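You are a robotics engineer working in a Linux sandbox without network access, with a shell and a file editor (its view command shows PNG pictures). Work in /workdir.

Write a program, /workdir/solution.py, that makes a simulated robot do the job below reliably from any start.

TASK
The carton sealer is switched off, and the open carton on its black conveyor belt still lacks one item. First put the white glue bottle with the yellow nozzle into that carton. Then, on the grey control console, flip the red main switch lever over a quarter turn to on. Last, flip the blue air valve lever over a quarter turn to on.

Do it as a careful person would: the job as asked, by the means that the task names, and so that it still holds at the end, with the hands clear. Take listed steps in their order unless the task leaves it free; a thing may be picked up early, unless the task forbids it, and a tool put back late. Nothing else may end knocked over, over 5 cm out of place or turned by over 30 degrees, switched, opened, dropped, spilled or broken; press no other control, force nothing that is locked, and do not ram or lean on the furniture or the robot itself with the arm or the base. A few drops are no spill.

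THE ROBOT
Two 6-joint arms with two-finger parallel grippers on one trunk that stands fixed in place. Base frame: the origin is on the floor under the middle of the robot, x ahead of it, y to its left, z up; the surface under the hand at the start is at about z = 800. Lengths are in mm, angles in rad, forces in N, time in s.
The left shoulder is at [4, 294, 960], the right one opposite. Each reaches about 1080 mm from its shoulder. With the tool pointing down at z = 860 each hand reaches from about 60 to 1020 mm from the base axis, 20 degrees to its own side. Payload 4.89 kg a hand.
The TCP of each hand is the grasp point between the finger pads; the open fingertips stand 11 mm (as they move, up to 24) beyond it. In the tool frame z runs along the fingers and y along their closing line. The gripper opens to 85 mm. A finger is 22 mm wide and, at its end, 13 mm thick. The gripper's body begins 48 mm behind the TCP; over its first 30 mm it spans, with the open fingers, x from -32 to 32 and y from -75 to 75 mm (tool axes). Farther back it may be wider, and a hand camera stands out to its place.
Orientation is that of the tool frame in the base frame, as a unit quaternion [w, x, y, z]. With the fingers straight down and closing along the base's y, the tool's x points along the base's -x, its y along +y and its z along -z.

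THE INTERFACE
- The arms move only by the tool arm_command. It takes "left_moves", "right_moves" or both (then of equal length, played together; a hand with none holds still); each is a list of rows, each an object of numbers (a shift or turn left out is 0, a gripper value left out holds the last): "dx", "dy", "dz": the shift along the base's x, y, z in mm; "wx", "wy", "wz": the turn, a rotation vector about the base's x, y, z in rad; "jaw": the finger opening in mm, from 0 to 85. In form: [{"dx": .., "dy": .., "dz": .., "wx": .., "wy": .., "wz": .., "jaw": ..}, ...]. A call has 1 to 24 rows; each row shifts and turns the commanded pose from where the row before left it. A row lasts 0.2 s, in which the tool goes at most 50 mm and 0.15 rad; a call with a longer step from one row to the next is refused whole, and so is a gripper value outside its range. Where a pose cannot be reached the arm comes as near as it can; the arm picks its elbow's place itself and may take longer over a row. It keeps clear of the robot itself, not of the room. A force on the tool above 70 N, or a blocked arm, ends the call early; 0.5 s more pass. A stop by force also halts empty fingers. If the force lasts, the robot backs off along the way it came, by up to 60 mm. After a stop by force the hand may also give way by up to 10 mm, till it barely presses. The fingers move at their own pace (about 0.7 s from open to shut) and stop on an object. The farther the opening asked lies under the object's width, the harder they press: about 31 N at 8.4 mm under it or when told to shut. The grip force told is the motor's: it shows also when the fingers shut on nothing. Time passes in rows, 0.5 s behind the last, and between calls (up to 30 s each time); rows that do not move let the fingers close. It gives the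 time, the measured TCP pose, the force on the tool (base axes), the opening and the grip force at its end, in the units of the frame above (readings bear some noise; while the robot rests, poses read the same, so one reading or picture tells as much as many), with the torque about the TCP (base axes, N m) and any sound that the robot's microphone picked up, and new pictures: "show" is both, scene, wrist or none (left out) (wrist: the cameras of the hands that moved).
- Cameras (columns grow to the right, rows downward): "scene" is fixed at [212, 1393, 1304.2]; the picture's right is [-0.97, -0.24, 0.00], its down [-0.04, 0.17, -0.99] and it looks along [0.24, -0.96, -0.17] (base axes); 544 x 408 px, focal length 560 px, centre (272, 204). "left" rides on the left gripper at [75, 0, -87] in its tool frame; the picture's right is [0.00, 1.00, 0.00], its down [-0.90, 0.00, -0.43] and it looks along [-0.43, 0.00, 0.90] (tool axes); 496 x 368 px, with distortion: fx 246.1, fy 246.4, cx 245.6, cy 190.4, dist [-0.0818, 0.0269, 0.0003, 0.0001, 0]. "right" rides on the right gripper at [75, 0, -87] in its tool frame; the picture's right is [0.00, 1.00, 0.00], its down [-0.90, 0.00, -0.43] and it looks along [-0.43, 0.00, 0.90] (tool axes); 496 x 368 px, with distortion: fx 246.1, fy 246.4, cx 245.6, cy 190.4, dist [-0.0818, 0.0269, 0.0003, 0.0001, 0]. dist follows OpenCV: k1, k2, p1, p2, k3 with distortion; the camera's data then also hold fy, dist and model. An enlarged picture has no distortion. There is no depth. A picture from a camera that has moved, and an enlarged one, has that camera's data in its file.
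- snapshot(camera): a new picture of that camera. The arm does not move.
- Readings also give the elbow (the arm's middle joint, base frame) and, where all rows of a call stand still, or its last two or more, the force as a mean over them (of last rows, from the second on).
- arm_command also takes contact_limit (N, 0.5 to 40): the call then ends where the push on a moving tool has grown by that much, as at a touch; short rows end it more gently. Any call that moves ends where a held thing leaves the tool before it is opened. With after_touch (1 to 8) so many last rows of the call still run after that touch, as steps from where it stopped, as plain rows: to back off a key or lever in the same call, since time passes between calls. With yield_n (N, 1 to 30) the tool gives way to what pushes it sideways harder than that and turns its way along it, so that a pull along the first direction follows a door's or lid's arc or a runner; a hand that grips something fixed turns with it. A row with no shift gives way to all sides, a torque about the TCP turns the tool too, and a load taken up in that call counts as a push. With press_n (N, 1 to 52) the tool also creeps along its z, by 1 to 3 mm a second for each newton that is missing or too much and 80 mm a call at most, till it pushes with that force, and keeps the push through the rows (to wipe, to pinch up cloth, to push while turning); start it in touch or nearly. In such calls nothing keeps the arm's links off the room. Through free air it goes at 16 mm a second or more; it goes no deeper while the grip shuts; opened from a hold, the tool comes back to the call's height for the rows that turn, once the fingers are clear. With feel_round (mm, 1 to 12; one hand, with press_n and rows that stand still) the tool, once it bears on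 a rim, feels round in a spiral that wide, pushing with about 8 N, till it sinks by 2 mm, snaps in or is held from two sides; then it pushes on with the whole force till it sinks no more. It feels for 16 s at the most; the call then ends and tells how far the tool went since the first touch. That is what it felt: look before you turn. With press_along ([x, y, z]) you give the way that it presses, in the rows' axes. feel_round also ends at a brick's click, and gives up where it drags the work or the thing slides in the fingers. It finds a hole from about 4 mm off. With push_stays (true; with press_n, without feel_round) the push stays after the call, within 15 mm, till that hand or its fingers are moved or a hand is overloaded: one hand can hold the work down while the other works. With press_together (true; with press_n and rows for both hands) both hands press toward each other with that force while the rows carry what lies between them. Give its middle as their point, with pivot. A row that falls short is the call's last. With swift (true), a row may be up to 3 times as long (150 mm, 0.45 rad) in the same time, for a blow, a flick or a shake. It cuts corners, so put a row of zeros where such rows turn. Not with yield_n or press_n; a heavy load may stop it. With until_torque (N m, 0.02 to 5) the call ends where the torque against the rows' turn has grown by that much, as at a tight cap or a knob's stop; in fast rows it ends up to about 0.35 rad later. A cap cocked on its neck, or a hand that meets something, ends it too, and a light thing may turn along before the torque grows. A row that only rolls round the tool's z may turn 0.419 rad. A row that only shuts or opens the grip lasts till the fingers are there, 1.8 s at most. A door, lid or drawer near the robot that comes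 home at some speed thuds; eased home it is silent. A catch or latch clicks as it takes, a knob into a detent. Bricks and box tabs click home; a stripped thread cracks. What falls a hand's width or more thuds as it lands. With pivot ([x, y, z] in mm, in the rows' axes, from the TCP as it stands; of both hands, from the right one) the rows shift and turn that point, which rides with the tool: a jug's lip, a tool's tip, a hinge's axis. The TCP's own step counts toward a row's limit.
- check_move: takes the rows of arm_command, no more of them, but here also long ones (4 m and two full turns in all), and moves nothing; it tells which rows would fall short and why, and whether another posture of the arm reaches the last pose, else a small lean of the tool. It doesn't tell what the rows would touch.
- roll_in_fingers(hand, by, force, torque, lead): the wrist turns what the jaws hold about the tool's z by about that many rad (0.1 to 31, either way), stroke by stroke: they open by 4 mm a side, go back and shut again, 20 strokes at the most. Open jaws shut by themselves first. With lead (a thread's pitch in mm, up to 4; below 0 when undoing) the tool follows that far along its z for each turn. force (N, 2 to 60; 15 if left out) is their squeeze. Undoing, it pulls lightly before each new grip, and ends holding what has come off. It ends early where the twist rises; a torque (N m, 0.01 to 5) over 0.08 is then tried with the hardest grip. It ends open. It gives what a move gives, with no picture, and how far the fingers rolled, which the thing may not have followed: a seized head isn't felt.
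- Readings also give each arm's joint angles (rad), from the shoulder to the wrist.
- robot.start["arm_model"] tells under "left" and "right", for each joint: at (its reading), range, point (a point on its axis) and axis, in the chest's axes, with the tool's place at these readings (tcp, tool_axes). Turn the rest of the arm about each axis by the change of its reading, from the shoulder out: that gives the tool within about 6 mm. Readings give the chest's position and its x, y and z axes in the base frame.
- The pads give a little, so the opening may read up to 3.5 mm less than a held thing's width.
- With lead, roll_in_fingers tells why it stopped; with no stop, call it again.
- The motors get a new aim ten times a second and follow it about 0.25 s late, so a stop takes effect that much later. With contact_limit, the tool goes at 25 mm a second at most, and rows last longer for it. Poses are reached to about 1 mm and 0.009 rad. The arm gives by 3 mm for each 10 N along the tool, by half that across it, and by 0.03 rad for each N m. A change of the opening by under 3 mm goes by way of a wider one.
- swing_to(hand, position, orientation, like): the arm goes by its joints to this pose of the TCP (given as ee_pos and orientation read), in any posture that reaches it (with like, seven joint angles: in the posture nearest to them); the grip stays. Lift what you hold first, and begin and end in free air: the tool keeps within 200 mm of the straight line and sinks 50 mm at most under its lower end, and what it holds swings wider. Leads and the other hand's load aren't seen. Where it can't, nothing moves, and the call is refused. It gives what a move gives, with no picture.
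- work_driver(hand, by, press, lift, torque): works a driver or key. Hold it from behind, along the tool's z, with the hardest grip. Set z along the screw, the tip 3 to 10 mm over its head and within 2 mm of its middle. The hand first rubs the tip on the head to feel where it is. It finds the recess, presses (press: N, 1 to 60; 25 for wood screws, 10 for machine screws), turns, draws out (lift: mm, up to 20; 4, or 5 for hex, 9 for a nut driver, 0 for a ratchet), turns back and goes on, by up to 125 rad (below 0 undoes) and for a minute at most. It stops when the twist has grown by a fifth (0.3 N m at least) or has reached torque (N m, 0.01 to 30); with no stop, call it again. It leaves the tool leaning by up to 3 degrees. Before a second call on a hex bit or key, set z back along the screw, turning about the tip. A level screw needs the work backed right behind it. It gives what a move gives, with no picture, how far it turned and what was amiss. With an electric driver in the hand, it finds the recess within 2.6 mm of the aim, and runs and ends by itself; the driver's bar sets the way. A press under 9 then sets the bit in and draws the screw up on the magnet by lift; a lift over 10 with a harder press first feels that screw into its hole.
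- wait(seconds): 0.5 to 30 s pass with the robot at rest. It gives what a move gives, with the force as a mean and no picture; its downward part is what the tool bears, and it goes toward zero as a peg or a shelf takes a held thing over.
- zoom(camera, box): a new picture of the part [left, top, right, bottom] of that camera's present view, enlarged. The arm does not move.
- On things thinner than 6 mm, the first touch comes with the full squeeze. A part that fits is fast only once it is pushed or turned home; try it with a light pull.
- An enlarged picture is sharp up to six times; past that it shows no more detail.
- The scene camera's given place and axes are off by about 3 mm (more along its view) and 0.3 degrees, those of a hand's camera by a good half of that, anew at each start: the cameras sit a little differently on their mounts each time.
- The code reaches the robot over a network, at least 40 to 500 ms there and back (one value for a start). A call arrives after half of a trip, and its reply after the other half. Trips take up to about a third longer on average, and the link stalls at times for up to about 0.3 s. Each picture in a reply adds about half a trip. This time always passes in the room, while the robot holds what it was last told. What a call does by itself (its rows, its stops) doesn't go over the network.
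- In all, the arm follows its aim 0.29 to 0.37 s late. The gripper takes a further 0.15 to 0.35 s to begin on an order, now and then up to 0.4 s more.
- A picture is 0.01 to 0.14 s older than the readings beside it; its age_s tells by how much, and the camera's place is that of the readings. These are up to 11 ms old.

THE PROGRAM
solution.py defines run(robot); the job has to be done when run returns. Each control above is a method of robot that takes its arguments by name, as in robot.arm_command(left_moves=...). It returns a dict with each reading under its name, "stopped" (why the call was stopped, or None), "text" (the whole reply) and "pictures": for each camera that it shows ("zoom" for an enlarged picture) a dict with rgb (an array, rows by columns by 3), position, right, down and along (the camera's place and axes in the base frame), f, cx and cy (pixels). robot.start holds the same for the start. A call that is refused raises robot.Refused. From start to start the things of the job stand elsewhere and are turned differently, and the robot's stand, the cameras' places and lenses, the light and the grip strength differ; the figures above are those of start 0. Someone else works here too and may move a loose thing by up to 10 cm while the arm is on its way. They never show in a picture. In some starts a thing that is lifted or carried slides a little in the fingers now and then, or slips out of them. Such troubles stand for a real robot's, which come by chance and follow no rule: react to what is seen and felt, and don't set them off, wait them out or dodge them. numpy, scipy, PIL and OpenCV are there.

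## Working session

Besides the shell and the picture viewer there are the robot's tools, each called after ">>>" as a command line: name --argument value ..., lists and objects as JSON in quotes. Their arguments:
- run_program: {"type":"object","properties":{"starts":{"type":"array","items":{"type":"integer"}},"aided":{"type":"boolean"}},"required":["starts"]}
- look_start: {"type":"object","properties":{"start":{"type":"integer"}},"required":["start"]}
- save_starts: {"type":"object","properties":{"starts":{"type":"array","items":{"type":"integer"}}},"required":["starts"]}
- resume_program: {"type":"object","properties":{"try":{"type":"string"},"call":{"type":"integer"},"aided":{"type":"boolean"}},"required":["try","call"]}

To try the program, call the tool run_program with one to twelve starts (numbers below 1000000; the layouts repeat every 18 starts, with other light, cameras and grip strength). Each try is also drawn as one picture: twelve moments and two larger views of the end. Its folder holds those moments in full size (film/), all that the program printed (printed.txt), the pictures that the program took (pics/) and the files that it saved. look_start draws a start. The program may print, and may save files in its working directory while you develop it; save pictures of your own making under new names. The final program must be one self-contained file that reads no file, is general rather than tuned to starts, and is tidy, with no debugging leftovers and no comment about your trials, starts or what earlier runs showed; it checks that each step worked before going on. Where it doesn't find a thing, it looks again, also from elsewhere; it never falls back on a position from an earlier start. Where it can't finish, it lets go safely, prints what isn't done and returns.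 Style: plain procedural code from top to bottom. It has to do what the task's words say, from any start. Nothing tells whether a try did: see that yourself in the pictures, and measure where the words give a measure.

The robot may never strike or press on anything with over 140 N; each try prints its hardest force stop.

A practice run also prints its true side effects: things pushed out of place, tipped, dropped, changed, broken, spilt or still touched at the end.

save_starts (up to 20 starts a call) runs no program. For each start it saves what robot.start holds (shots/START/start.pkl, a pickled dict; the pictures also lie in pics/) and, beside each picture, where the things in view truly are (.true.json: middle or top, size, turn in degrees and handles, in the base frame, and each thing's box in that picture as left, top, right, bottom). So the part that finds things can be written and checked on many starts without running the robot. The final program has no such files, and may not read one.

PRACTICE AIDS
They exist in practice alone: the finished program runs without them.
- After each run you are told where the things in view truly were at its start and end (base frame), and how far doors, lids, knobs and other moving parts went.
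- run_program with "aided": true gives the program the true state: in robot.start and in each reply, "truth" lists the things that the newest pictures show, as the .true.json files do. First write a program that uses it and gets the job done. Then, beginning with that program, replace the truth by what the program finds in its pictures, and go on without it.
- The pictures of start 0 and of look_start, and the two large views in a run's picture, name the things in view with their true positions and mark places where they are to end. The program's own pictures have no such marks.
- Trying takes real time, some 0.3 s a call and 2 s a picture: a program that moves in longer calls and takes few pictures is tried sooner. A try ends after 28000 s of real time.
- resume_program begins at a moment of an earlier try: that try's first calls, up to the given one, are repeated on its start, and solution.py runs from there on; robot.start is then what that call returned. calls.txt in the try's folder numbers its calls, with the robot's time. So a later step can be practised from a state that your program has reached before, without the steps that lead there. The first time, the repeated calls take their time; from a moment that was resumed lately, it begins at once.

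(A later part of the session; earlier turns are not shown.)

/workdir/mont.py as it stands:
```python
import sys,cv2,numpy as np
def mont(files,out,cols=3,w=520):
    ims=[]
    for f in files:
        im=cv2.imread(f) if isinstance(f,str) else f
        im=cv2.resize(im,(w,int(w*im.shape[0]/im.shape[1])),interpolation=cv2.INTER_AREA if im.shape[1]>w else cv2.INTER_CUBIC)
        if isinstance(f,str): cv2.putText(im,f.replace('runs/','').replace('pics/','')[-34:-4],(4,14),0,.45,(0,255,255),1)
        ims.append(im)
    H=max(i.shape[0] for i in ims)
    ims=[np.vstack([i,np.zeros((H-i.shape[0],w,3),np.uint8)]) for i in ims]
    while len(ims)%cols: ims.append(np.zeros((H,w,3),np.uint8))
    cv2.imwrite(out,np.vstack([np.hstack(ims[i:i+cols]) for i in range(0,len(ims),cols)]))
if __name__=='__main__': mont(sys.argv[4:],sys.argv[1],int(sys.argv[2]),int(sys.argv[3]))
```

```bash
cd /workdir; for s in 4 40 23 25; do echo $s; sed -n 2,12p runs/008_start$s/log.txt | cut -c1-170 | sed 's/stopped in row//; s/  */ /g'; done
```

```text
4
* grip 15.4 [371.4 533.3 952.2] w 29.3 ff 34.2 F [-0.9, 1.3, -0.7] [-22.6 0.1 60.4] 0 [377.0, 535.0, 888.0] 
* lift 16.5 [371. 534. 960.8] w 28.7 ff 30.2 F [-0.5, 0.2, -3.0] [-25.9 1. 68.3] 0 [377.0, 535.0, 888.0] 
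 lift 17.7 [371.9 534.9 970.2] w 28.7 ff 34.1 F [0.1, -0.7, -3.5] [-26. 0.9 68.7] 0 [378.0, 536.0, 897.0] 
 lift 18.9 [372.1 535.3 980.2] w 28.7 ff 34.3 F [-0.2, -0.3, -3.0] [-26.2 1.3 68.6] 0 [378.0, 536.0, 907.0] 
 high 20.0 [ 372.5 533.9 1035.1] w 28.7 ff 34.0 F [0.3, 0.6, -2.9] [-26.1 0.7 68.5] 1 [378.0, 536.0, 962.0] 
 high 21.2 [ 372.8 533.8 1090.4] w 28.7 ff 34.0 F [0.2, 0.3, -1.7] [-26.5 0.6 68.7] 1 [378.0, 536.0, 1017.0] 
 high 22.4 [ 371.9 536.1 1144.3] w 28.7 ff 33.9 F [-0.6, 0.1, -3.7] [-25.7 0.9 68.9] 0 [378.0, 538.0, 1071.0] 
 high 23.5 [ 372.6 535.4 1200. ] w 28.7 ff 34.0 F [-1.2, -0.9, -2.0] [-26.2 1.1 68.4] 0 [378.0, 537.0, 1127.0] 
 high 24.7 [ 372.2 534.9 1254.2] w 28.7 ff 34.2 F [0.6, 0.2, -2.5] [-25.9 0.8 68.7] 1 [378.0, 537.0, 1181.0] 
 high 25.7 [ 372.5 535.1 1281.9] w 28.7 ff 33.4 F [0.0, -0.4, -3.1] [-26.1 0.9 68.3] 1 [378.0, 537.0, 1209.0] 
 top 27.3 [ 445.6 548.4 1340.2] w 28.7 ff 33.8 F [0.3, 0.1, -3.3] [-25.4 0.8 68.4] 4 [455.0, 553.0, 1268.0] 
40
* grip 16.6 [373.5 534. 949.1] w 29.2 ff 31.7 F [-0.7, -0.2, 1.5] [-23. 0.7 56.7] 0 [377.0, 535.0, 888.0] 
 lift 17.7 [372. 534.9 957.2] w 29.2 ff 32.0 F [-0.4, 0.4, -1.8] [-22.6 0.7 57. ] 0 [376.0, 536.0, 896.0] 
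 lift 18.8 [372.2 535. 966.2] w 29.2 ff 32.1 F [-0.7, 1.7, -2.8] [-22.8 0.8 56.9] 0 [376.0, 536.0, 905.0] 
 lift 19.9 [371.4 533.9 974.8] w 29.2 ff 31.9 F [0.0, 0.1, -3.2] [-22.6 0.6 57.7] 0 [376.0, 535.0, 913.0] 
 lift 20.9 [370.6 534.1 979.6] w 29.2 ff 31.8 F [0.1, -0.4, -2.0] [-22.6 0.9 57.5] 0 [375.0, 535.0, 918.0] 
* high 22.0 [ 371.1 532.7 1033.3] w 0.2 ff 17.0 F [0.0, -0.1, -0.3] [-59.2 1.5 132.8] 0 [375.0, 535.0, 888.0] 
 lost 22.0 [ 371.1 532.7 1033.3] w 0.2 ff 17.0 F [0.0, -0.1, -0.3] [-58.8 2.6 134. ] 0 [376.0, 534.0, 887.0] 
23
* grip 11.2 [384. 22.9 949. ] w 28.9 ff 27.8 F [0.1, -0.4, -0.9] [-14.5 0.7 59.4] 0 [381.0, 25.0, 888.0] 
 lift 12.5 [382.9 22.7 957.8] w 28.9 ff 27.7 F [-0.5, 0.2, -2.1] [-14.4 0.9 59.2] 0 [380.0, 25.0, 897.0] 
 lift 13.7 [383. 23.1 967.5] w 28.9 ff 27.7 F [-0.3, -0.4, -3.4] [-14.9 0.6 59.8] 0 [380.0, 25.0, 906.0] 
* lift 15.1 [383.2 23. 977. ] w 14.8 ff 12.0 F [0.4, 0.0, 0.1] [-22.8 1.1 86.1] 0 [380.0, 25.0, 888.0] 
 lift 16.1 [382. 23.1 980.1] w 14.8 ff 27.6 F [0.0, -0.9, -3.5] [-23.1 1.1 86.1] 0 [379.0, 25.0, 891.0] 
 high 17.4 [ 385.4 21.6 1035.2] w 14.8 ff 27.6 F [-0.3, 0.8, -1.9] [-22.5 1.2 86.4] 0 [382.0, 24.0, 946.0] 
 high 18.6 [ 385.2 23.3 1091.5] w 14.8 ff 28.1 F [0.4, -1.2, -3.8] [-23.9 1.5 86.3] 0 [383.0, 25.0, 1002.0] 
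 high 19.9 [ 384.3 22.3 1146.4] w 14.8 ff 28.0 F [-1.0, -0.3, -2.7] [-23.8 1.5 86.2] 0 [382.0, 24.0, 1057.0] 
 high 21.1 [ 387.1 21.3 1199.3] w 14.8 ff 27.5 F [0.0, 0.3, -2.9] [-23.2 0.9 86.3] 1 [384.0, 23.0, 1110.0] 
 high 22.4 [ 386.3 22.6 1254.4] w 14.8 ff 28.2 F [-0.4, -0.1, -3.3] [-24. 1.2 86.2] 1 [384.0, 24.0, 1165.0] 
 high 23.4 [ 387.1 22.7 1280.8] w 14.8 ff 28.0 F [0.0, -1.0, -2.2] [-24.3 1.3 86.5] 1 [385.0, 24.0, 1191.0] 
25
* grip 13.7 [3.780e+02 3.000e-01 9.525e+02] w 29.4 ff 32.3 F [0.2, -0.7, 0.5] [11.6 -0.9 63.5] 0 [378.0, 3.0, 888.0] 
* lift 15.0 [3.777e+02 7.000e-01 9.623e+02] w 28.9 ff 31.9 F [0.9, 0.1, 0.4] [14.1 -1.4 73. ] 0 [378.0, 3.0, 888.0] 
 lift 16.5 [3.781e+02 5.000e-01 9.722e+02] w 28.9 ff 32.1 F [0.1, -0.1, -2.3] [13.9 -1. 72.9] 0 [378.0, 3.0, 898.0] 
* lift 17.8 [3.788e+02 2.000e-01 9.826e+02] w 13.0 ff 22.2 F [0.0, 0.3, 1.2] [18.2 0.4 92.9] 1 [377.0, 3.0, 888.0] 
 high 19.1 [3.7870e+02 3.0000e-01 1.0412e+03] w 13.0 ff 31.8 F [0.2, 0.0, -2.2] [18.2 1.3 92.5] 2 [376.0, 3.0, 947.0] 
 high 20.5 [3.7990e+02 6.0000e-01 1.1015e+03] w 13.0 ff 32.2 F [-0.4, 0.0, -2.9] [18.3 0.6 92.8] 1 [378.0, 3.0, 1007.0] 
 high 21.9 [ 3.7900e+02 -2.0000e-01 1.1615e+03] w 13.0 ff 31.6 F [-0.7, 0.8, -2.7] [18.3 0.8 92.7] 1 [377.0, 2.0, 1067.0] 
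 high 23.2 [3.7910e+02 4.0000e-01 1.2208e+03] w 13.0 ff 31.8 F [-0.1, 0.3, -2.5] [19. 0.9 92.9] 1 [377.0, 2.0, 1126.0] 
 high 24.5 [ 3.7820e+02 -8.0000e-01 1.2811e+03] w 13.0 ff 32.2 F [0.7, -1.1, -2.4] [18.6 0.3 93.3] 1 [377.0, 1.0, 1186.0] 
* top 26.3 [ 463.4 -7.7 1297.6] w 0.0 ff 26.6 F [0.6, 0.4, -0.1] [138.9 160.4 444.4] 90 [364.0, -126.0, 830.0] thud, thud
* lost 26.3 [ 463.4 -7.7 1297.6] w 0.0 ff 26.6 F [0.6, 0.4, -0.1] [128.5 184.2 452.5] 90 [339.0, -120.0, 821.0] 
```

```bash
cd /workdir; python3 - <<'E'
import pickle,glob,numpy as np,cv2
from mont import mont
ims=[]
for s in (1,4,13,16):
    o={v['tag']:v for v in pickle.load(open(glob.glob(f'runs/00[56]_start{s}/out.pkl')[0],'rb'))}
    for t in ('c1','c2','b2'): ims.append(o[t]['pics']['left']['rgb'][...,::-1].copy())
mont(ims,'view/a.png',3,496)
E
```

```text
(no output)
```

View /workdir/view/a.png

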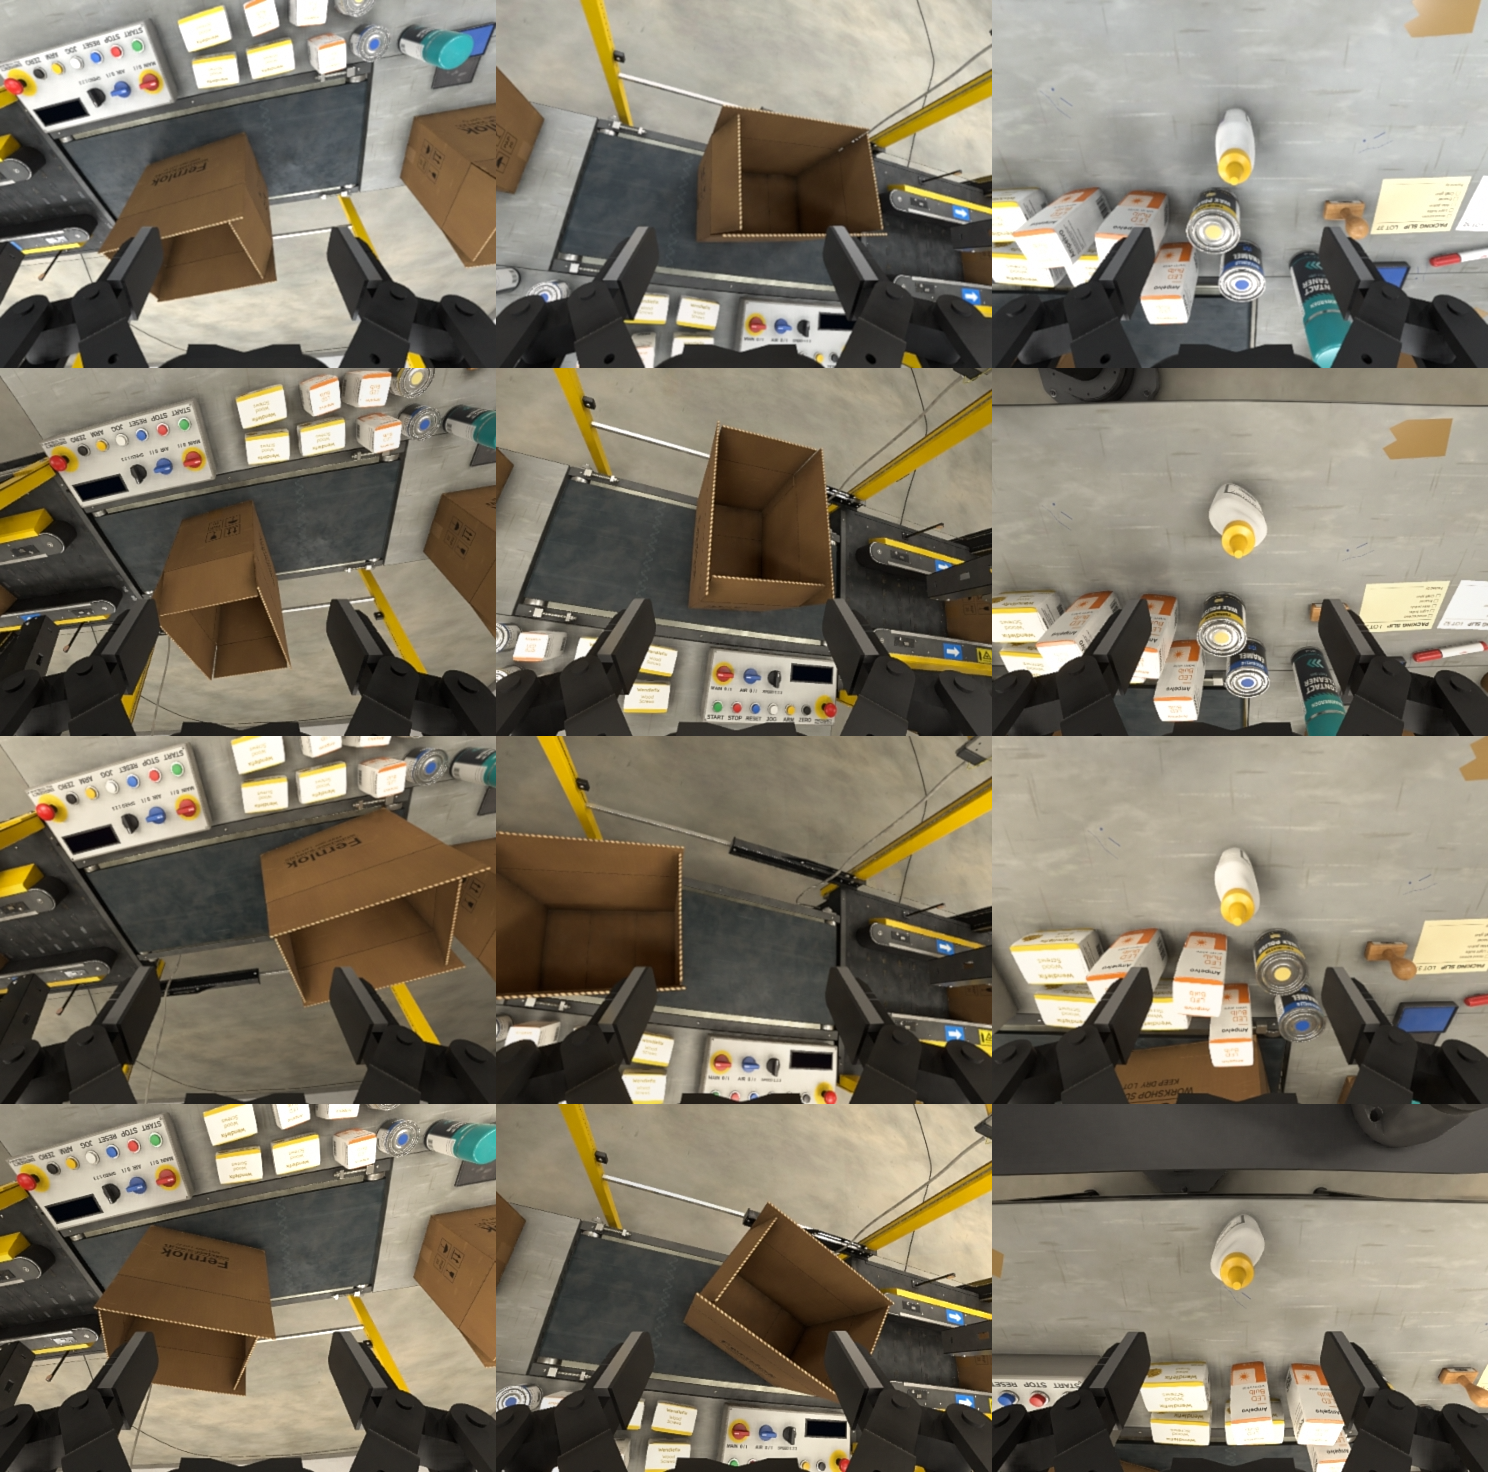

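```bash
cd /workdir; cat > src/e_cam.py <<'E'

# ---------------------------------------------------------------- pictures

def project(picture, points):
    """Pixel (column, row) of points in the base frame; NaN behind the camera or far outside its view."""
    offset = np.asarray(points, float) - picture["position"]
    depth = offset @ picture["along"]
    depth = np.where(depth > 10, depth, np.nan)
    x, y = offset @ picture["right"] / depth, offset @ picture["down"] / depth
    k1, k2, p1, p2, k3 = picture.get("dist", np.zeros(5))
    r2 = np.minimum(x * x + y * y, 2.5)
    gain = 1 + r2 * (k1 + r2 * (k2 + r2 * k3))
    x, y = x * gain + 2 * p1 * x * y + p2 * (r2 + 2 * x * x), y * gain + p1 * (r2 + 2 * y * y) + 2 * p2 * x * y
    return np.stack([picture["cx"] - 0.5 + picture["f"] * x, picture["cy"] - 0.5 + picture.get("fy", picture["f"]) * y], -1)


def sight_lines(picture, pixels):
    """Unit directions in the base frame through the given pixels."""
    lens = np.array([[picture["f"], 0, picture["cx"] - 0.5], [0, picture.get("fy", picture["f"]), picture["cy"] - 0.5], [0, 0, 1]])
    flat = cv2.undistortPoints(np.asarray(pixels, float).reshape(-1, 1, 2), lens, np.asarray(picture.get("dist", np.zeros(5)), float))[:, 0]
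    lines = picture["along"] + flat[:, :1] * picture["right"] + flat[:, 1:] * picture["down"]
    return lines / np.linalg.norm(lines, axis=1, keepdims=True)


def at_height(picture, pixel, z):
    line = sight_lines(picture, [pixel])[0]
    return picture["position"] + line * (z - picture["position"][2]) / min(line[2], -1e-3)


def sample(image, pixels, outside=np.nan):
    """The image's values at an array of pixels."""
    where = np.nan_to_num(pixels, nan=-9.0)
    return ndimage.map_coordinates(image, [where[..., 1], where[..., 0]], order=1, cval=outside)

E
cat > data.py <<'E'
import pickle,glob,json,numpy as np,cv2
L={int(k):v for k,v in json.load(open('layouts.json')).items()}
def load(s): return {v['tag']:v for v in pickle.load(open(glob.glob(f'runs/00[56]_start{s}/out.pkl')[0],'rb'))}
def runpic(f):
    p=json.load(open(f[:-4]+'.json')); p={k:(np.array(v) if isinstance(v,list) else v) for k,v in p.items()}; p['rgb']=cv2.imread(f)[...,::-1].copy(); return p
SRC=lambda: ''.join(open(f).read() for f in sorted(glob.glob('src/*.py')))
E
python3 - <<'E'
from data import *
exec(SRC())
def st(p,P):
    hsv=cv2.cvtColor(p['rgb'].astype(np.float32)/255,cv2.COLOR_RGB2HSV); uv=project(p,P); ok=(uv[:,0]>0)&(uv[:,0]<495)&(uv[:,1]>0)&(uv[:,1]<367); uv=np.round(uv[ok]).astype(int)
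    v=hsv[uv[:,1],uv[:,0]]; v[:,0]=(v[:,0]+60)%360-60
    if not len(v): return '-'
    q=np.percentile(v,[10,90],axis=0)
    return 'h%.0f-%.0f s%.2f-%.2f v%.2f-%.2f'%tuple(q.T.ravel())
rng=np.random.default_rng(0)
for s in range(0,18):
    o=load(s); l=L[s]
    cap=np.c_[rng.uniform(-8,8,(200,2))+l['bottle'][:2],np.full(200,948)]
    cart=np.c_[rng.uniform(-80,80,(400,2))+l['carton'][:2],np.full(400,1120)]
    bench=np.c_[rng.uniform(-60,60,(400,2))+[340,-80],np.full(400,800)]
    m=np.c_[rng.uniform(-6,6,(200,2))+l['main'],np.full(200,880)]
    print(s,'cap',st(o['b2']['pics']['left'],cap),'| cart',st(o['c2']['pics']['left'],cart),'| bench',st(o['start']['pics']['right'],bench),'| red',st(o['c1']['pics']['left'],m),'| blue',st(o['c1']['pics']['left'],m-[0,80,0]))
ims=[]
for f in ('008_zoom','009_zoom'):
    p=runpic(f'runs/003_start0/pics/{f}.png'); k=3
    im=cv2.resize(p['rgb'][...,::-1],None,fx=k,fy=k,interpolation=cv2.INTER_CUBIC)
    for y in(-70,-150):
        P=[[590+a,y+b,z] for a in(-5,5) for b in(-22,22) for z in(868,894)]+[[590+19*np.cos(t),y+19*np.sin(t),z] for t in np.arange(0,6.28,.3) for z in (860,868)]
        for u,v in project(p,P): cv2.circle(im,(int(k*(u+.5)),int(k*(v+.5))),2,(0,255,0),-1)
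    u,v=(project(p,[590,-110,877])*k).astype(int)
    w=560 if f=='008_zoom' else 220
    ims.append(im[max(0,v-w//2):v+w//2,max(0,u-w):u+w])
from mont import mont; mont(ims,'view/a.png',2,700)
E
```

```text
0 cap h41-43 s0.68-0.86 v0.70-0.94 | cart h27-30 s0.60-0.72 v0.17-0.33 | bench h34-42 s0.11-0.13 v0.45-0.48 | red h3-4 s0.55-0.72 v0.57-0.76 | blue h222-224 s0.35-0.62 v0.47-0.71
1 cap h45-47 s0.61-0.83 v0.79-1.00 | cart h28-31 s0.55-0.75 v0.14-0.31 | bench h32-44 s0.05-0.07 v0.68-0.73 | red h0-2 s0.49-0.65 v0.64-0.89 | blue h222-223 s0.45-0.57 v0.62-0.93
2 cap h42-48 s0.49-0.90 v0.78-0.93 | cart h27-30 s0.61-0.72 v0.17-0.28 | bench h35-38 s0.15-0.17 v0.80-0.85 | red h3-5 s0.48-0.78 v0.62-0.91 | blue h222-223 s0.37-0.61 v0.49-0.72
3 cap h43-45 s0.74-0.90 v0.64-0.84 | cart h30-33 s0.62-0.77 v0.14-0.28 | bench h56-65 s0.07-0.10 v0.62-0.66 | red h4-6 s0.58-0.80 v0.46-0.65 | blue h219-221 s0.36-0.57 v0.41-0.66
4 cap h43-52 s0.44-0.88 v0.82-1.00 | cart h29-31 s0.61-0.71 v0.18-0.31 | bench h37-48 s0.13-0.38 v0.57-0.61 | red h3-5 s0.61-0.79 v0.55-0.81 | blue h221-223 s0.44-0.63 v0.45-0.65
5 cap h43-44 s0.69-0.88 v0.64-0.85 | cart h28-31 s0.56-0.67 v0.17-0.27 | bench h30-35 s0.12-0.35 v0.58-0.62 | red h2-4 s0.51-0.75 v0.55-0.84 | blue h221-223 s0.40-0.62 v0.49-0.78
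6 cap h44-45 s0.75-0.90 v0.74-0.97 | cart h30-32 s0.60-0.72 v0.15-0.31 | bench h35-46 s0.15-0.54 v0.67-0.71 | red h4-6 s0.66-0.74 v0.62-0.70 | blue h220-221 s0.44-0.58 v0.53-0.64
7 cap h44-45 s0.66-0.86 v0.62-0.84 | cart h29-32 s0.59-0.77 v0.11-0.22 | bench h95-105 s0.07-0.09 v0.52-0.60 | red h2-5 s0.41-0.66 v0.47-0.69 | blue h222-223 s0.33-0.57 v0.42-0.70
8 cap h43-44 s0.74-0.91 v0.50-0.68 | cart h29-33 s0.64-0.81 v0.10-0.18 | bench h46-53 s0.11-0.13 v0.51-0.56 | red h4-6 s0.45-0.66 v0.55-0.74 | blue h220-222 s0.30-0.51 v0.46-0.70
9 cap h44-45 s0.72-0.90 v0.43-0.68 | cart h29-33 s0.59-0.82 v0.10-0.21 | bench h46-52 s0.12-0.15 v0.45-0.49 | red h3-5 s0.53-0.71 v0.45-0.63 | blue h220-221 s0.38-0.59 v0.44-0.60
10 cap h41-43 s0.71-0.89 v0.62-0.87 | cart h23-30 s0.63-0.88 v0.08-0.25 | bench h39-45 s0.12-0.14 v0.50-0.53 | red h3-4 s0.52-0.72 v0.56-0.71 | blue h222-225 s0.29-0.53 v0.47-0.78
11 cap h45-47 s0.64-0.86 v0.64-0.81 | cart h31-34 s0.58-0.66 v0.16-0.25 | bench h32-34 s0.23-0.24 v0.87-0.93 | red h3-6 s0.59-0.73 v0.53-0.65 | blue h220-221 s0.45-0.61 v0.46-0.62
12 cap h43-45 s0.67-0.89 v0.46-0.97 | cart h22-32 s0.59-0.88 v0.06-0.22 | bench h47-53 s0.12-0.14 v0.55-0.59 | red h3-5 s0.46-0.70 v0.43-0.78 | blue h221-223 s0.37-0.54 v0.40-0.73
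13 cap h43-52 s0.48-0.86 v0.84-1.00 | cart h28-31 s0.61-0.71 v0.21-0.40 | bench h56-64 s0.08-0.10 v0.73-0.78 | red h4-5 s0.55-0.77 v0.66-0.85 | blue h220-222 s0.33-0.60 v0.57-0.80
14 cap h41-42 s0.65-0.87 v0.66-0.97 | cart h25-28 s0.58-0.76 v0.14-0.25 | bench h32-36 s0.18-0.20 v0.56-0.60 | red h1-3 s0.53-0.74 v0.55-0.78 | blue h224-227 s0.29-0.58 v0.47-0.81
15 cap h42-44 s0.70-0.89 v0.60-0.85 | cart h28-31 s0.60-0.77 v0.18-0.37 | bench h36-41 s0.15-0.16 v0.69-0.73 | red h4-6 s0.58-0.74 v0.58-0.75 | blue h221-224 s0.27-0.53 v0.47-0.65
16 cap h42-43 s0.76-0.90 v0.67-0.87 | cart h27-31 s0.64-0.83 v0.13-0.28 | bench h37-41 s0.16-0.17 v0.76-0.81 | red h4-6 s0.41-0.73 v0.60-0.91 | blue h221-224 s0.27-0.54 v0.51-0.77
17 cap h44-46 s0.69-0.87 v0.54-0.74 | cart h27-33 s0.57-0.83 v0.09-0.23 | bench h37-44 s0.10-0.12 v0.56-0.61 | red h2-3 s0.58-0.71 v0.59-0.75 | blue h221-221 s0.42-0.64 v0.53-0.78
```

View /workdir/view/a.png

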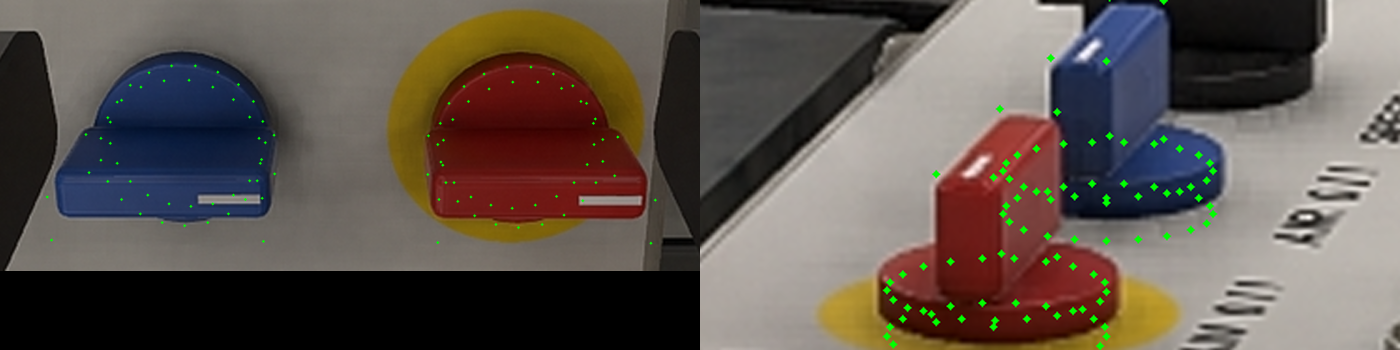

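```bash
cd /workdir && ls && for f in src/*.py; do echo "#### $f"; cat $f; done
```

```text
body.py
data.py
feas.py
geo.py
ik.py
kin.py
layouts.json
lib_dev.py
mk.sh
mont.py
pics
runs
shots
solution.py
src
start0
summ.py
tplan.py
view
#### src/a_head.py
"""Put the glue bottle into the open carton on the belt, then turn on the main switch and the air valve.

Lengths are in mm and angles in rad, in the robot's base frame.
"""
import cv2
import numpy as np
from scipy import ndimage
from scipy.optimize import least_squares, minimize
from scipy.spatial.transform import Rotation

UP = np.array([0.0, 0.0, 1.0])
BENCH_Z = 800.0

# The arms: the right one mirrors the left one.
SIDE = {"left": 1.0, "right": -1.0}
SHOULDER = np.array([60.0, 420.0, 960.0])
UPPER_ARM, FOREARM, WRIST_OFFSET, WRIST_LINK, TOOL_LENGTH = 425.0, 392.0, 134.0, 100.0, 242.0
JOINT_LOW = np.array([-2.9, -1.6, 0.2, -1.1, -2.9, -2.95])
JOINT_HIGH = np.array([2.9, 1.9, 2.8, 4.7, 2.9, 2.95])

# The bottle, measured from its foot.
BOTTLE_HEIGHT, CAP_HEIGHT, CAP_WIDTH = 175.0, 141.0, 28.0
CAP_ON_PADS = 11.0  # how far beyond the TCP the middle of the cap is held

# The carton. Each side: outward direction, distance, half length, height of the fold, inward lean of the flap.
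CARTON_FLOOR, CARTON_RIM, FLAP_LENGTH = 814.0, 1178.0, 116.0
CARTON_SIDES = (((1, 0), 178.0, 117.0, 1057.0, 0.30), ((-1, 0), 178.0, 117.0, 1057.0, 0.05),
                ((0, 1), 118.5, 178.0, 1062.0, -0.05), ((0, -1), 118.5, 178.0, 1062.0, -0.035))

#### src/b_kin.py

# ---------------------------------------------------------------- geometry of the arms

def turn(axis, angle):
    return Rotation.from_rotvec(np.asarray(axis, float) * angle).as_matrix()


def unit(v):
    return np.asarray(v, float) / np.linalg.norm(v)


def aim(heading, tilt=0.0, roll=0.0):
    """Tool axes: fingers down, tilted toward the heading, then rolled about their own line."""
    return turn(UP, heading) @ turn([0, -1, 0], tilt) @ np.diag([-1.0, 1.0, -1.0]) @ turn(UP, roll)


def heading_from_shoulder(hand, point):
    return np.arctan2(point[1] - SHOULDER[1] * SIDE[hand], point[0] - SHOULDER[0])


def forward(hand, joints):
    """TCPs, tool axes and the arm's skeleton for an array of postures."""
    q1, q2, q3, q4, q5, q6 = np.atleast_2d(joints).T[:, :, None]
    out = np.hstack([np.cos(q1), -np.sin(q1), 0 * q1])
    side = np.hstack([np.sin(q1), np.cos(q1), 0 * q1])
    elbow = SHOULDER + UPPER_ARM * (out * np.sin(q2) + UP * np.cos(q2))
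    wrist1 = elbow + FOREARM * (out * np.sin(q2 + q3) + UP * np.cos(q2 + q3)) - 7 * side
    pitch = q2 + q3 - q4
    link = out * np.cos(pitch) - UP * np.sin(pitch)
    normal = out * np.sin(pitch) + UP * np.cos(pitch)
    wrist2 = wrist1 - (WRIST_OFFSET - 7) * side
    wrist3 = wrist2 + WRIST_LINK * link
    z = -side * np.cos(q5) - normal * np.sin(q5)
    x = -link * np.cos(q6) - (side * np.sin(q5) - normal * np.cos(q5)) * np.sin(q6)
    mirror = np.array([1.0, SIDE[hand], 1.0])
    axes = np.stack([x * mirror, np.cross(z, x) * mirror * SIDE[hand], z * mirror], -1)
    skeleton = [v * mirror for v in (SHOULDER + 0 * out, side, elbow, wrist1, wrist2, wrist3)]
    return (wrist3 + TOOL_LENGTH * z) * mirror, axes, skeleton


def tool_pose(hand, joints):
    tcp, axes, _ = forward(hand, joints)
    return tcp[0], axes[0]


def inverse(hand, tcp, axes):
    """The elbow-up posture for a tool pose, or None where it is out of reach."""
    mirror = np.diag([1.0, SIDE[hand], 1.0])
    x, _, z = (mirror @ axes @ mirror).T
    wrist = mirror @ np.asarray(tcp, float) - TOOL_LENGTH * z - SHOULDER
    radius = np.hypot(wrist[0], wrist[1])
    if radius < WRIST_OFFSET + 20:
        return None
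    heading = np.arctan2(wrist[1], wrist[0]) + np.arcsin(WRIST_OFFSET / radius)
    out = np.array([np.cos(heading), np.sin(heading), 0.0])
    side = np.cross(UP, out)
    link = unit(np.cross(z, side))
    far, high = (wrist - WRIST_LINK * link) @ out, (wrist - WRIST_LINK * link)[2]
    bend = (far ** 2 + high ** 2 - UPPER_ARM ** 2 - FOREARM ** 2) / (2 * UPPER_ARM * FOREARM)
    if abs(bend) > 1:
        return None
    q3 = np.arccos(bend)
    q2 = np.arctan2(far, high) - np.arctan2(FOREARM * np.sin(q3), UPPER_ARM + FOREARM * bend)
    q4 = (q2 + q3 - np.arctan2(-link[2], link @ out) + 1.3) % (2 * np.pi) - 1.3
    q6 = np.arctan2(x @ np.cross(z, link), -x @ link)
    joints = np.array([-heading, q2, q3, q4, np.arccos(-z @ side), q6])
    return joints if np.all((joints >= JOINT_LOW) & (joints <= JOINT_HIGH)) else None


def ball_chain(start, end, radius, count):
    return [(*point, radius) for point in np.linspace(start, end, count)]


def hand_balls(jaw):
    """Balls (x, y, z, radius) in the tool frame that cover the hand and its camera."""
    balls = ball_chain((0, 0, -262), (0, 0, -130), 41, 8) + ball_chain((0, 0, -110), (0, 0, -80), 36, 2)
    balls += [(81, 0, -101, 22), (55, 0, -113, 14), (-45, 0, -112, 18), (-45, 0, -94, 18)]
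    for s in (1, -1):
        balls += ball_chain((0, s * 57, -90), (0, s * max(57, jaw / 2 + 18), -42), 19, 4)
        balls += ball_chain((0, s * (jaw / 2 + 14), -35), (0, s * (jaw / 2 + 5), 12), 14, 4)
    return np.array(balls, float)


def bottle_balls(cap, foot):
    """Balls that cover the bottle, whichever way it faces."""
    return np.array(ball_chain(foot + 0.15 * (cap - foot), foot + 0.7 * (cap - foot), 36, 5))


def arm_balls(hand, joints, tool_balls):
    """Middles (posture, ball, xyz) and radii of the balls that cover the arm and the tool."""
    tcp, axes, (shoulder, side, elbow, wrist1, wrist2, wrist3) = forward(hand, joints)
    links = ((shoulder - 138 * side, elbow - 138 * side, 56, 6), (elbow - 138 * side, elbow, 60, 3),
             (0.85 * elbow + 0.15 * wrist1 - 6 * side, wrist1, 41, 16), (wrist1 + 20 * side, wrist2, 42, 7),
             (1.15 * wrist2 - 0.15 * wrist3, wrist3, 42, 6))
    middles = [np.linspace(a, b, count, axis=1) for a, b, _, count in links]
    middles.append(tcp[:, None] + np.einsum("nij,kj->nki", axes, tool_balls[:, :3]))
    radii = [np.full(count, radius) for _, _, radius, count in links] + [tool_balls[:, 3]]
    return np.concatenate(middles, 1), np.concatenate(radii)


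def carton_panels(carton):
    """The four walls and four flaps as boxes: (middle, axes as rows, half sizes)."""
    spin = turn(UP, carton[2])
    panels = []
    for outward, distance, half, fold, lean in CARTON_SIDES:
        out = spin @ [*outward, 0]
        along = np.cross(UP, out)
        foot = np.array([carton[0], carton[1], BENCH_Z]) + distance * out
        rise = UP * np.cos(lean) - out * np.sin(lean)
        wall = (fold - BENCH_Z) / 2
        panels.append((foot + wall * UP, [along, UP, out], [half, wall, 2.5]))
        panels.append((foot + 2 * wall * UP + rise * FLAP_LENGTH / 2, [along, rise, np.cross(along, rise)],
                       [half, FLAP_LENGTH / 2, 2.5]))
    return panels


def clearances(hand, joints, tool_balls, boxes):
    """The gap from every ball of the arm to the nearest box, for an array of postures."""
    middles, radii = arm_balls(hand, joints, tool_balls)
    centre, axes, half = (np.array([box[i] for box in boxes], float) for i in range(3))
    beyond = np.abs(np.einsum("nkbj,bij->nkbi", middles[:, :, None] - centre, axes)) - half
    distance = np.linalg.norm(np.maximum(beyond, 0), axis=-1) + np.minimum(beyond.max(-1), 0)
    return distance.min(-1) - radii


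def with_slopes(function):
    """For a function of an array of points: its value and its Jacobian at one point."""
    def slopes(x):
        values = function(np.vstack([x, x + 1e-5 * np.eye(len(x))]))
        return (values[1:] - values[0]).T / 1e-5
    return (lambda x: function(x[None])[0]), slopes

#### src/c_plan.py

# ---------------------------------------------------------------- planning the way into the carton

LEAST_GAP, EASY_GAP = 7.0, 20.0
RELEASE_JAW = 48.0


def plan_release(hand, carton, boxes):
    """The posture that brings a bottle, hanging upright by its cap, lowest into the carton.

    Returns the posture and the height that is then left under the bottle, or None.
    """
    tool = hand_balls(RELEASE_JAW)
    spin = turn(UP, carton[2])[:2, :2]

    def cap_of(x):
        tcp, axes, _ = forward(hand, x[:, :6])
        return tcp + CAP_ON_PADS * axes[:, :, 2], axes

    def cost(x):
        cap, axes = cap_of(x)
        return (cap[:, 2] - 50 * x[:, 6] - 60 * axes[:, 2, 2] ** 2 * 0.5 + 0.3 * x[:, 5] ** 2)[:, None] / 100

    def limits(x):
        cap, axes = cap_of(x)
        inside = np.abs((cap[:, :2] - carton[:2]) @ spin)
        level = 0.02 - np.abs(axes[:, 2, 1])
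        return np.column_stack([clearances(hand, x[:, :6], tool, boxes) / 100 - x[:, 6:],
                                ([130, 70] - inside) / 100, (cap[:, 2] - CAP_HEIGHT - CARTON_FLOOR + 6) / 100,
                                level, -axes[:, 2, 2] - 0.85])

    cost_at, cost_slopes = with_slopes(cost)
    limits_at, limit_slopes = with_slopes(limits)
    heading = heading_from_shoulder(hand, carton)
    near = carton[:2] - 50 * np.array([np.cos(heading), np.sin(heading)])
    best = None
    for roll in np.linspace(-2.8, 2.8, 9):
        for height in (1030, 1110):
            seeds = (inverse(hand, [*near, height], aim(heading, tilt, roll)) for tilt in np.arange(0, 1.0, 0.1))
            seed = next((q for q in seeds if q is not None), None)
            if seed is None:
                continue
            found = minimize(lambda x: cost_at(x)[0], [*seed, LEAST_GAP / 100], jac=lambda x: cost_slopes(x)[0],
                             method="SLSQP", constraints=dict(type="ineq", fun=limits_at, jac=limit_slopes),
                             bounds=[*zip(JOINT_LOW, JOINT_HIGH), (LEAST_GAP / 100, EASY_GAP / 100)],
                             options=dict(maxiter=60, ftol=1e-4))
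            if limits_at(found.x).min() > -0.005 and (best is None or found.fun < best.fun):
                best = found
    if best is None:
        return None
    return best.x[:6], cap_of(best.x[None])[0][0, 2] - CAP_HEIGHT - CARTON_FLOOR


def plan_way_out(hand, release, cap, foot, boxes):
    """Postures that lift the held bottle (cap and foot in the tool frame) from the release posture over the rim."""
    tool = np.vstack([hand_balls(RELEASE_JAW), bottle_balls(cap, foot)])
    way = [release]
    tcp, axes = tool_pose(hand, release)
    height = tcp[2]
    while (tcp + axes @ foot)[2] < CARTON_RIM + 50 and len(way) < 40:
        height += 18
        wanted = min(EASY_GAP + 5, LEAST_GAP + 3 * len(way))

        def misfit(q):
            tcps, frames, _ = forward(hand, q)
            lean = (frames @ unit(cap - foot))[:, :2]
            return np.column_stack([tcps[:, 2] - height, 6 * lean, (q - way[-1]) * [150, 40, 40, 40, 40, 30],
                                    2 * np.maximum(0, wanted - clearances(hand, q, tool, boxes)),
                                    30 * np.maximum(0, 0.35 - q[:, 2])])

        misfit_at, misfit_slopes = with_slopes(misfit)
        seed = np.clip(way[-1], JOINT_LOW + 1e-4, JOINT_HIGH - 1e-4)
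        way.append(least_squares(misfit_at, seed, misfit_slopes, (JOINT_LOW, JOINT_HIGH), max_nfev=30).x)
        tcp, axes = tool_pose(hand, way[-1])
    return np.array(way), clearances(hand, np.array(way), tool, boxes).min(1)

#### src/d_move.py

# ---------------------------------------------------------------- moving

latest = {}  # the newest readings


def note(reply):
    latest.update(reply)
    return reply


def pose_now(hand):
    w, x, y, z = latest[hand + "_orientation"]
    return np.array(latest[hand + "_ee_pos"], float), Rotation.from_quat([x, y, z, w]).as_matrix()


def joints_now(hand):
    return np.array(latest[hand + "_joint angles"], float)[[0, 1, 3, 4, 5, 6]]


def play(robot, hand, rows, **options):
    """Run rows, in as many calls as they need. False if a call was stopped."""
    for first in range(0, len(rows), 24):
        if note(robot.arm_command(**{hand + "_moves": rows[first:first + 24]}, **options))["stopped"]:
            return False
    return True


def rows_through(hand, poses, step):
    """Rows that lead from the present pose through the given ones, at most step mm at a time."""
    rows = []
    here, facing = pose_now(hand)
    for tcp, axes in poses:
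        shift, spin = tcp - here, Rotation.from_matrix(axes @ facing.T).as_rotvec()
        count = int(max(np.linalg.norm(shift) / step, np.linalg.norm(spin) / min(0.14, step / 220))) + 1
        rows += [dict(zip(("dx", "dy", "dz", "wx", "wy", "wz"), map(float, np.r_[shift, spin] / count)))] * count
        here, facing = tcp, axes
    return rows


def move(robot, hand, poses, step=40.0, **options):
    return play(robot, hand, rows_through(hand, poses, step), **options)


def joint_line(start, end):
    return np.linspace(start, end, int(np.abs((end - start) * [2.5, 2.5, 1.5, 1, 1, 1]).max() / 0.13) + 2)[1:]


def move_joints(robot, hand, postures, step=40.0, **options):
    return move(robot, hand, [tool_pose(hand, q) for q in postures], step, **options)


def set_jaw(robot, hand, opening):
    play(robot, hand, [{"jaw": float(opening)}, {}, {}])
    return latest[hand + "_width"]

#### src/e_cam.py

# ---------------------------------------------------------------- pictures

def project(picture, points):
    """Pixel (column, row) of points in the base frame; NaN behind the camera or far outside its view."""
    offset = np.asarray(points, float) - picture["position"]
    depth = offset @ picture["along"]
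    depth = np.where(depth > 10, depth, np.nan)
    x, y = offset @ picture["right"] / depth, offset @ picture["down"] / depth
    k1, k2, p1, p2, k3 = picture.get("dist", np.zeros(5))
    r2 = np.minimum(x * x + y * y, 2.5)
    gain = 1 + r2 * (k1 + r2 * (k2 + r2 * k3))
    x, y = x * gain + 2 * p1 * x * y + p2 * (r2 + 2 * x * x), y * gain + p1 * (r2 + 2 * y * y) + 2 * p2 * x * y
    return np.stack([picture["cx"] - 0.5 + picture["f"] * x, picture["cy"] - 0.5 + picture.get("fy", picture["f"]) * y], -1)


def sight_lines(picture, pixels):
    """Unit directions in the base frame through the given pixels."""
    lens = np.array([[picture["f"], 0, picture["cx"] - 0.5], [0, picture.get("fy", picture["f"]), picture["cy"] - 0.5], [0, 0, 1]])
    flat = cv2.undistortPoints(np.asarray(pixels, float).reshape(-1, 1, 2), lens, np.asarray(picture.get("dist", np.zeros(5)), float))[:, 0]
    lines = picture["along"] + flat[:, :1] * picture["right"] + flat[:, 1:] * picture["down"]
    return lines / np.linalg.norm(lines, axis=1, keepdims=True)


def at_height(picture, pixel, z):
    line = sight_lines(picture, [pixel])[0]
    return picture["position"] + line * (z - picture["position"][2]) / min(line[2], -1e-3)


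def sample(image, pixels, outside=np.nan):
    """The image's values at an array of pixels."""
    where = np.nan_to_num(pixels, nan=-9.0)
    return ndimage.map_coordinates(image, [where[..., 1], where[..., 0]], order=1, cval=outside)
```

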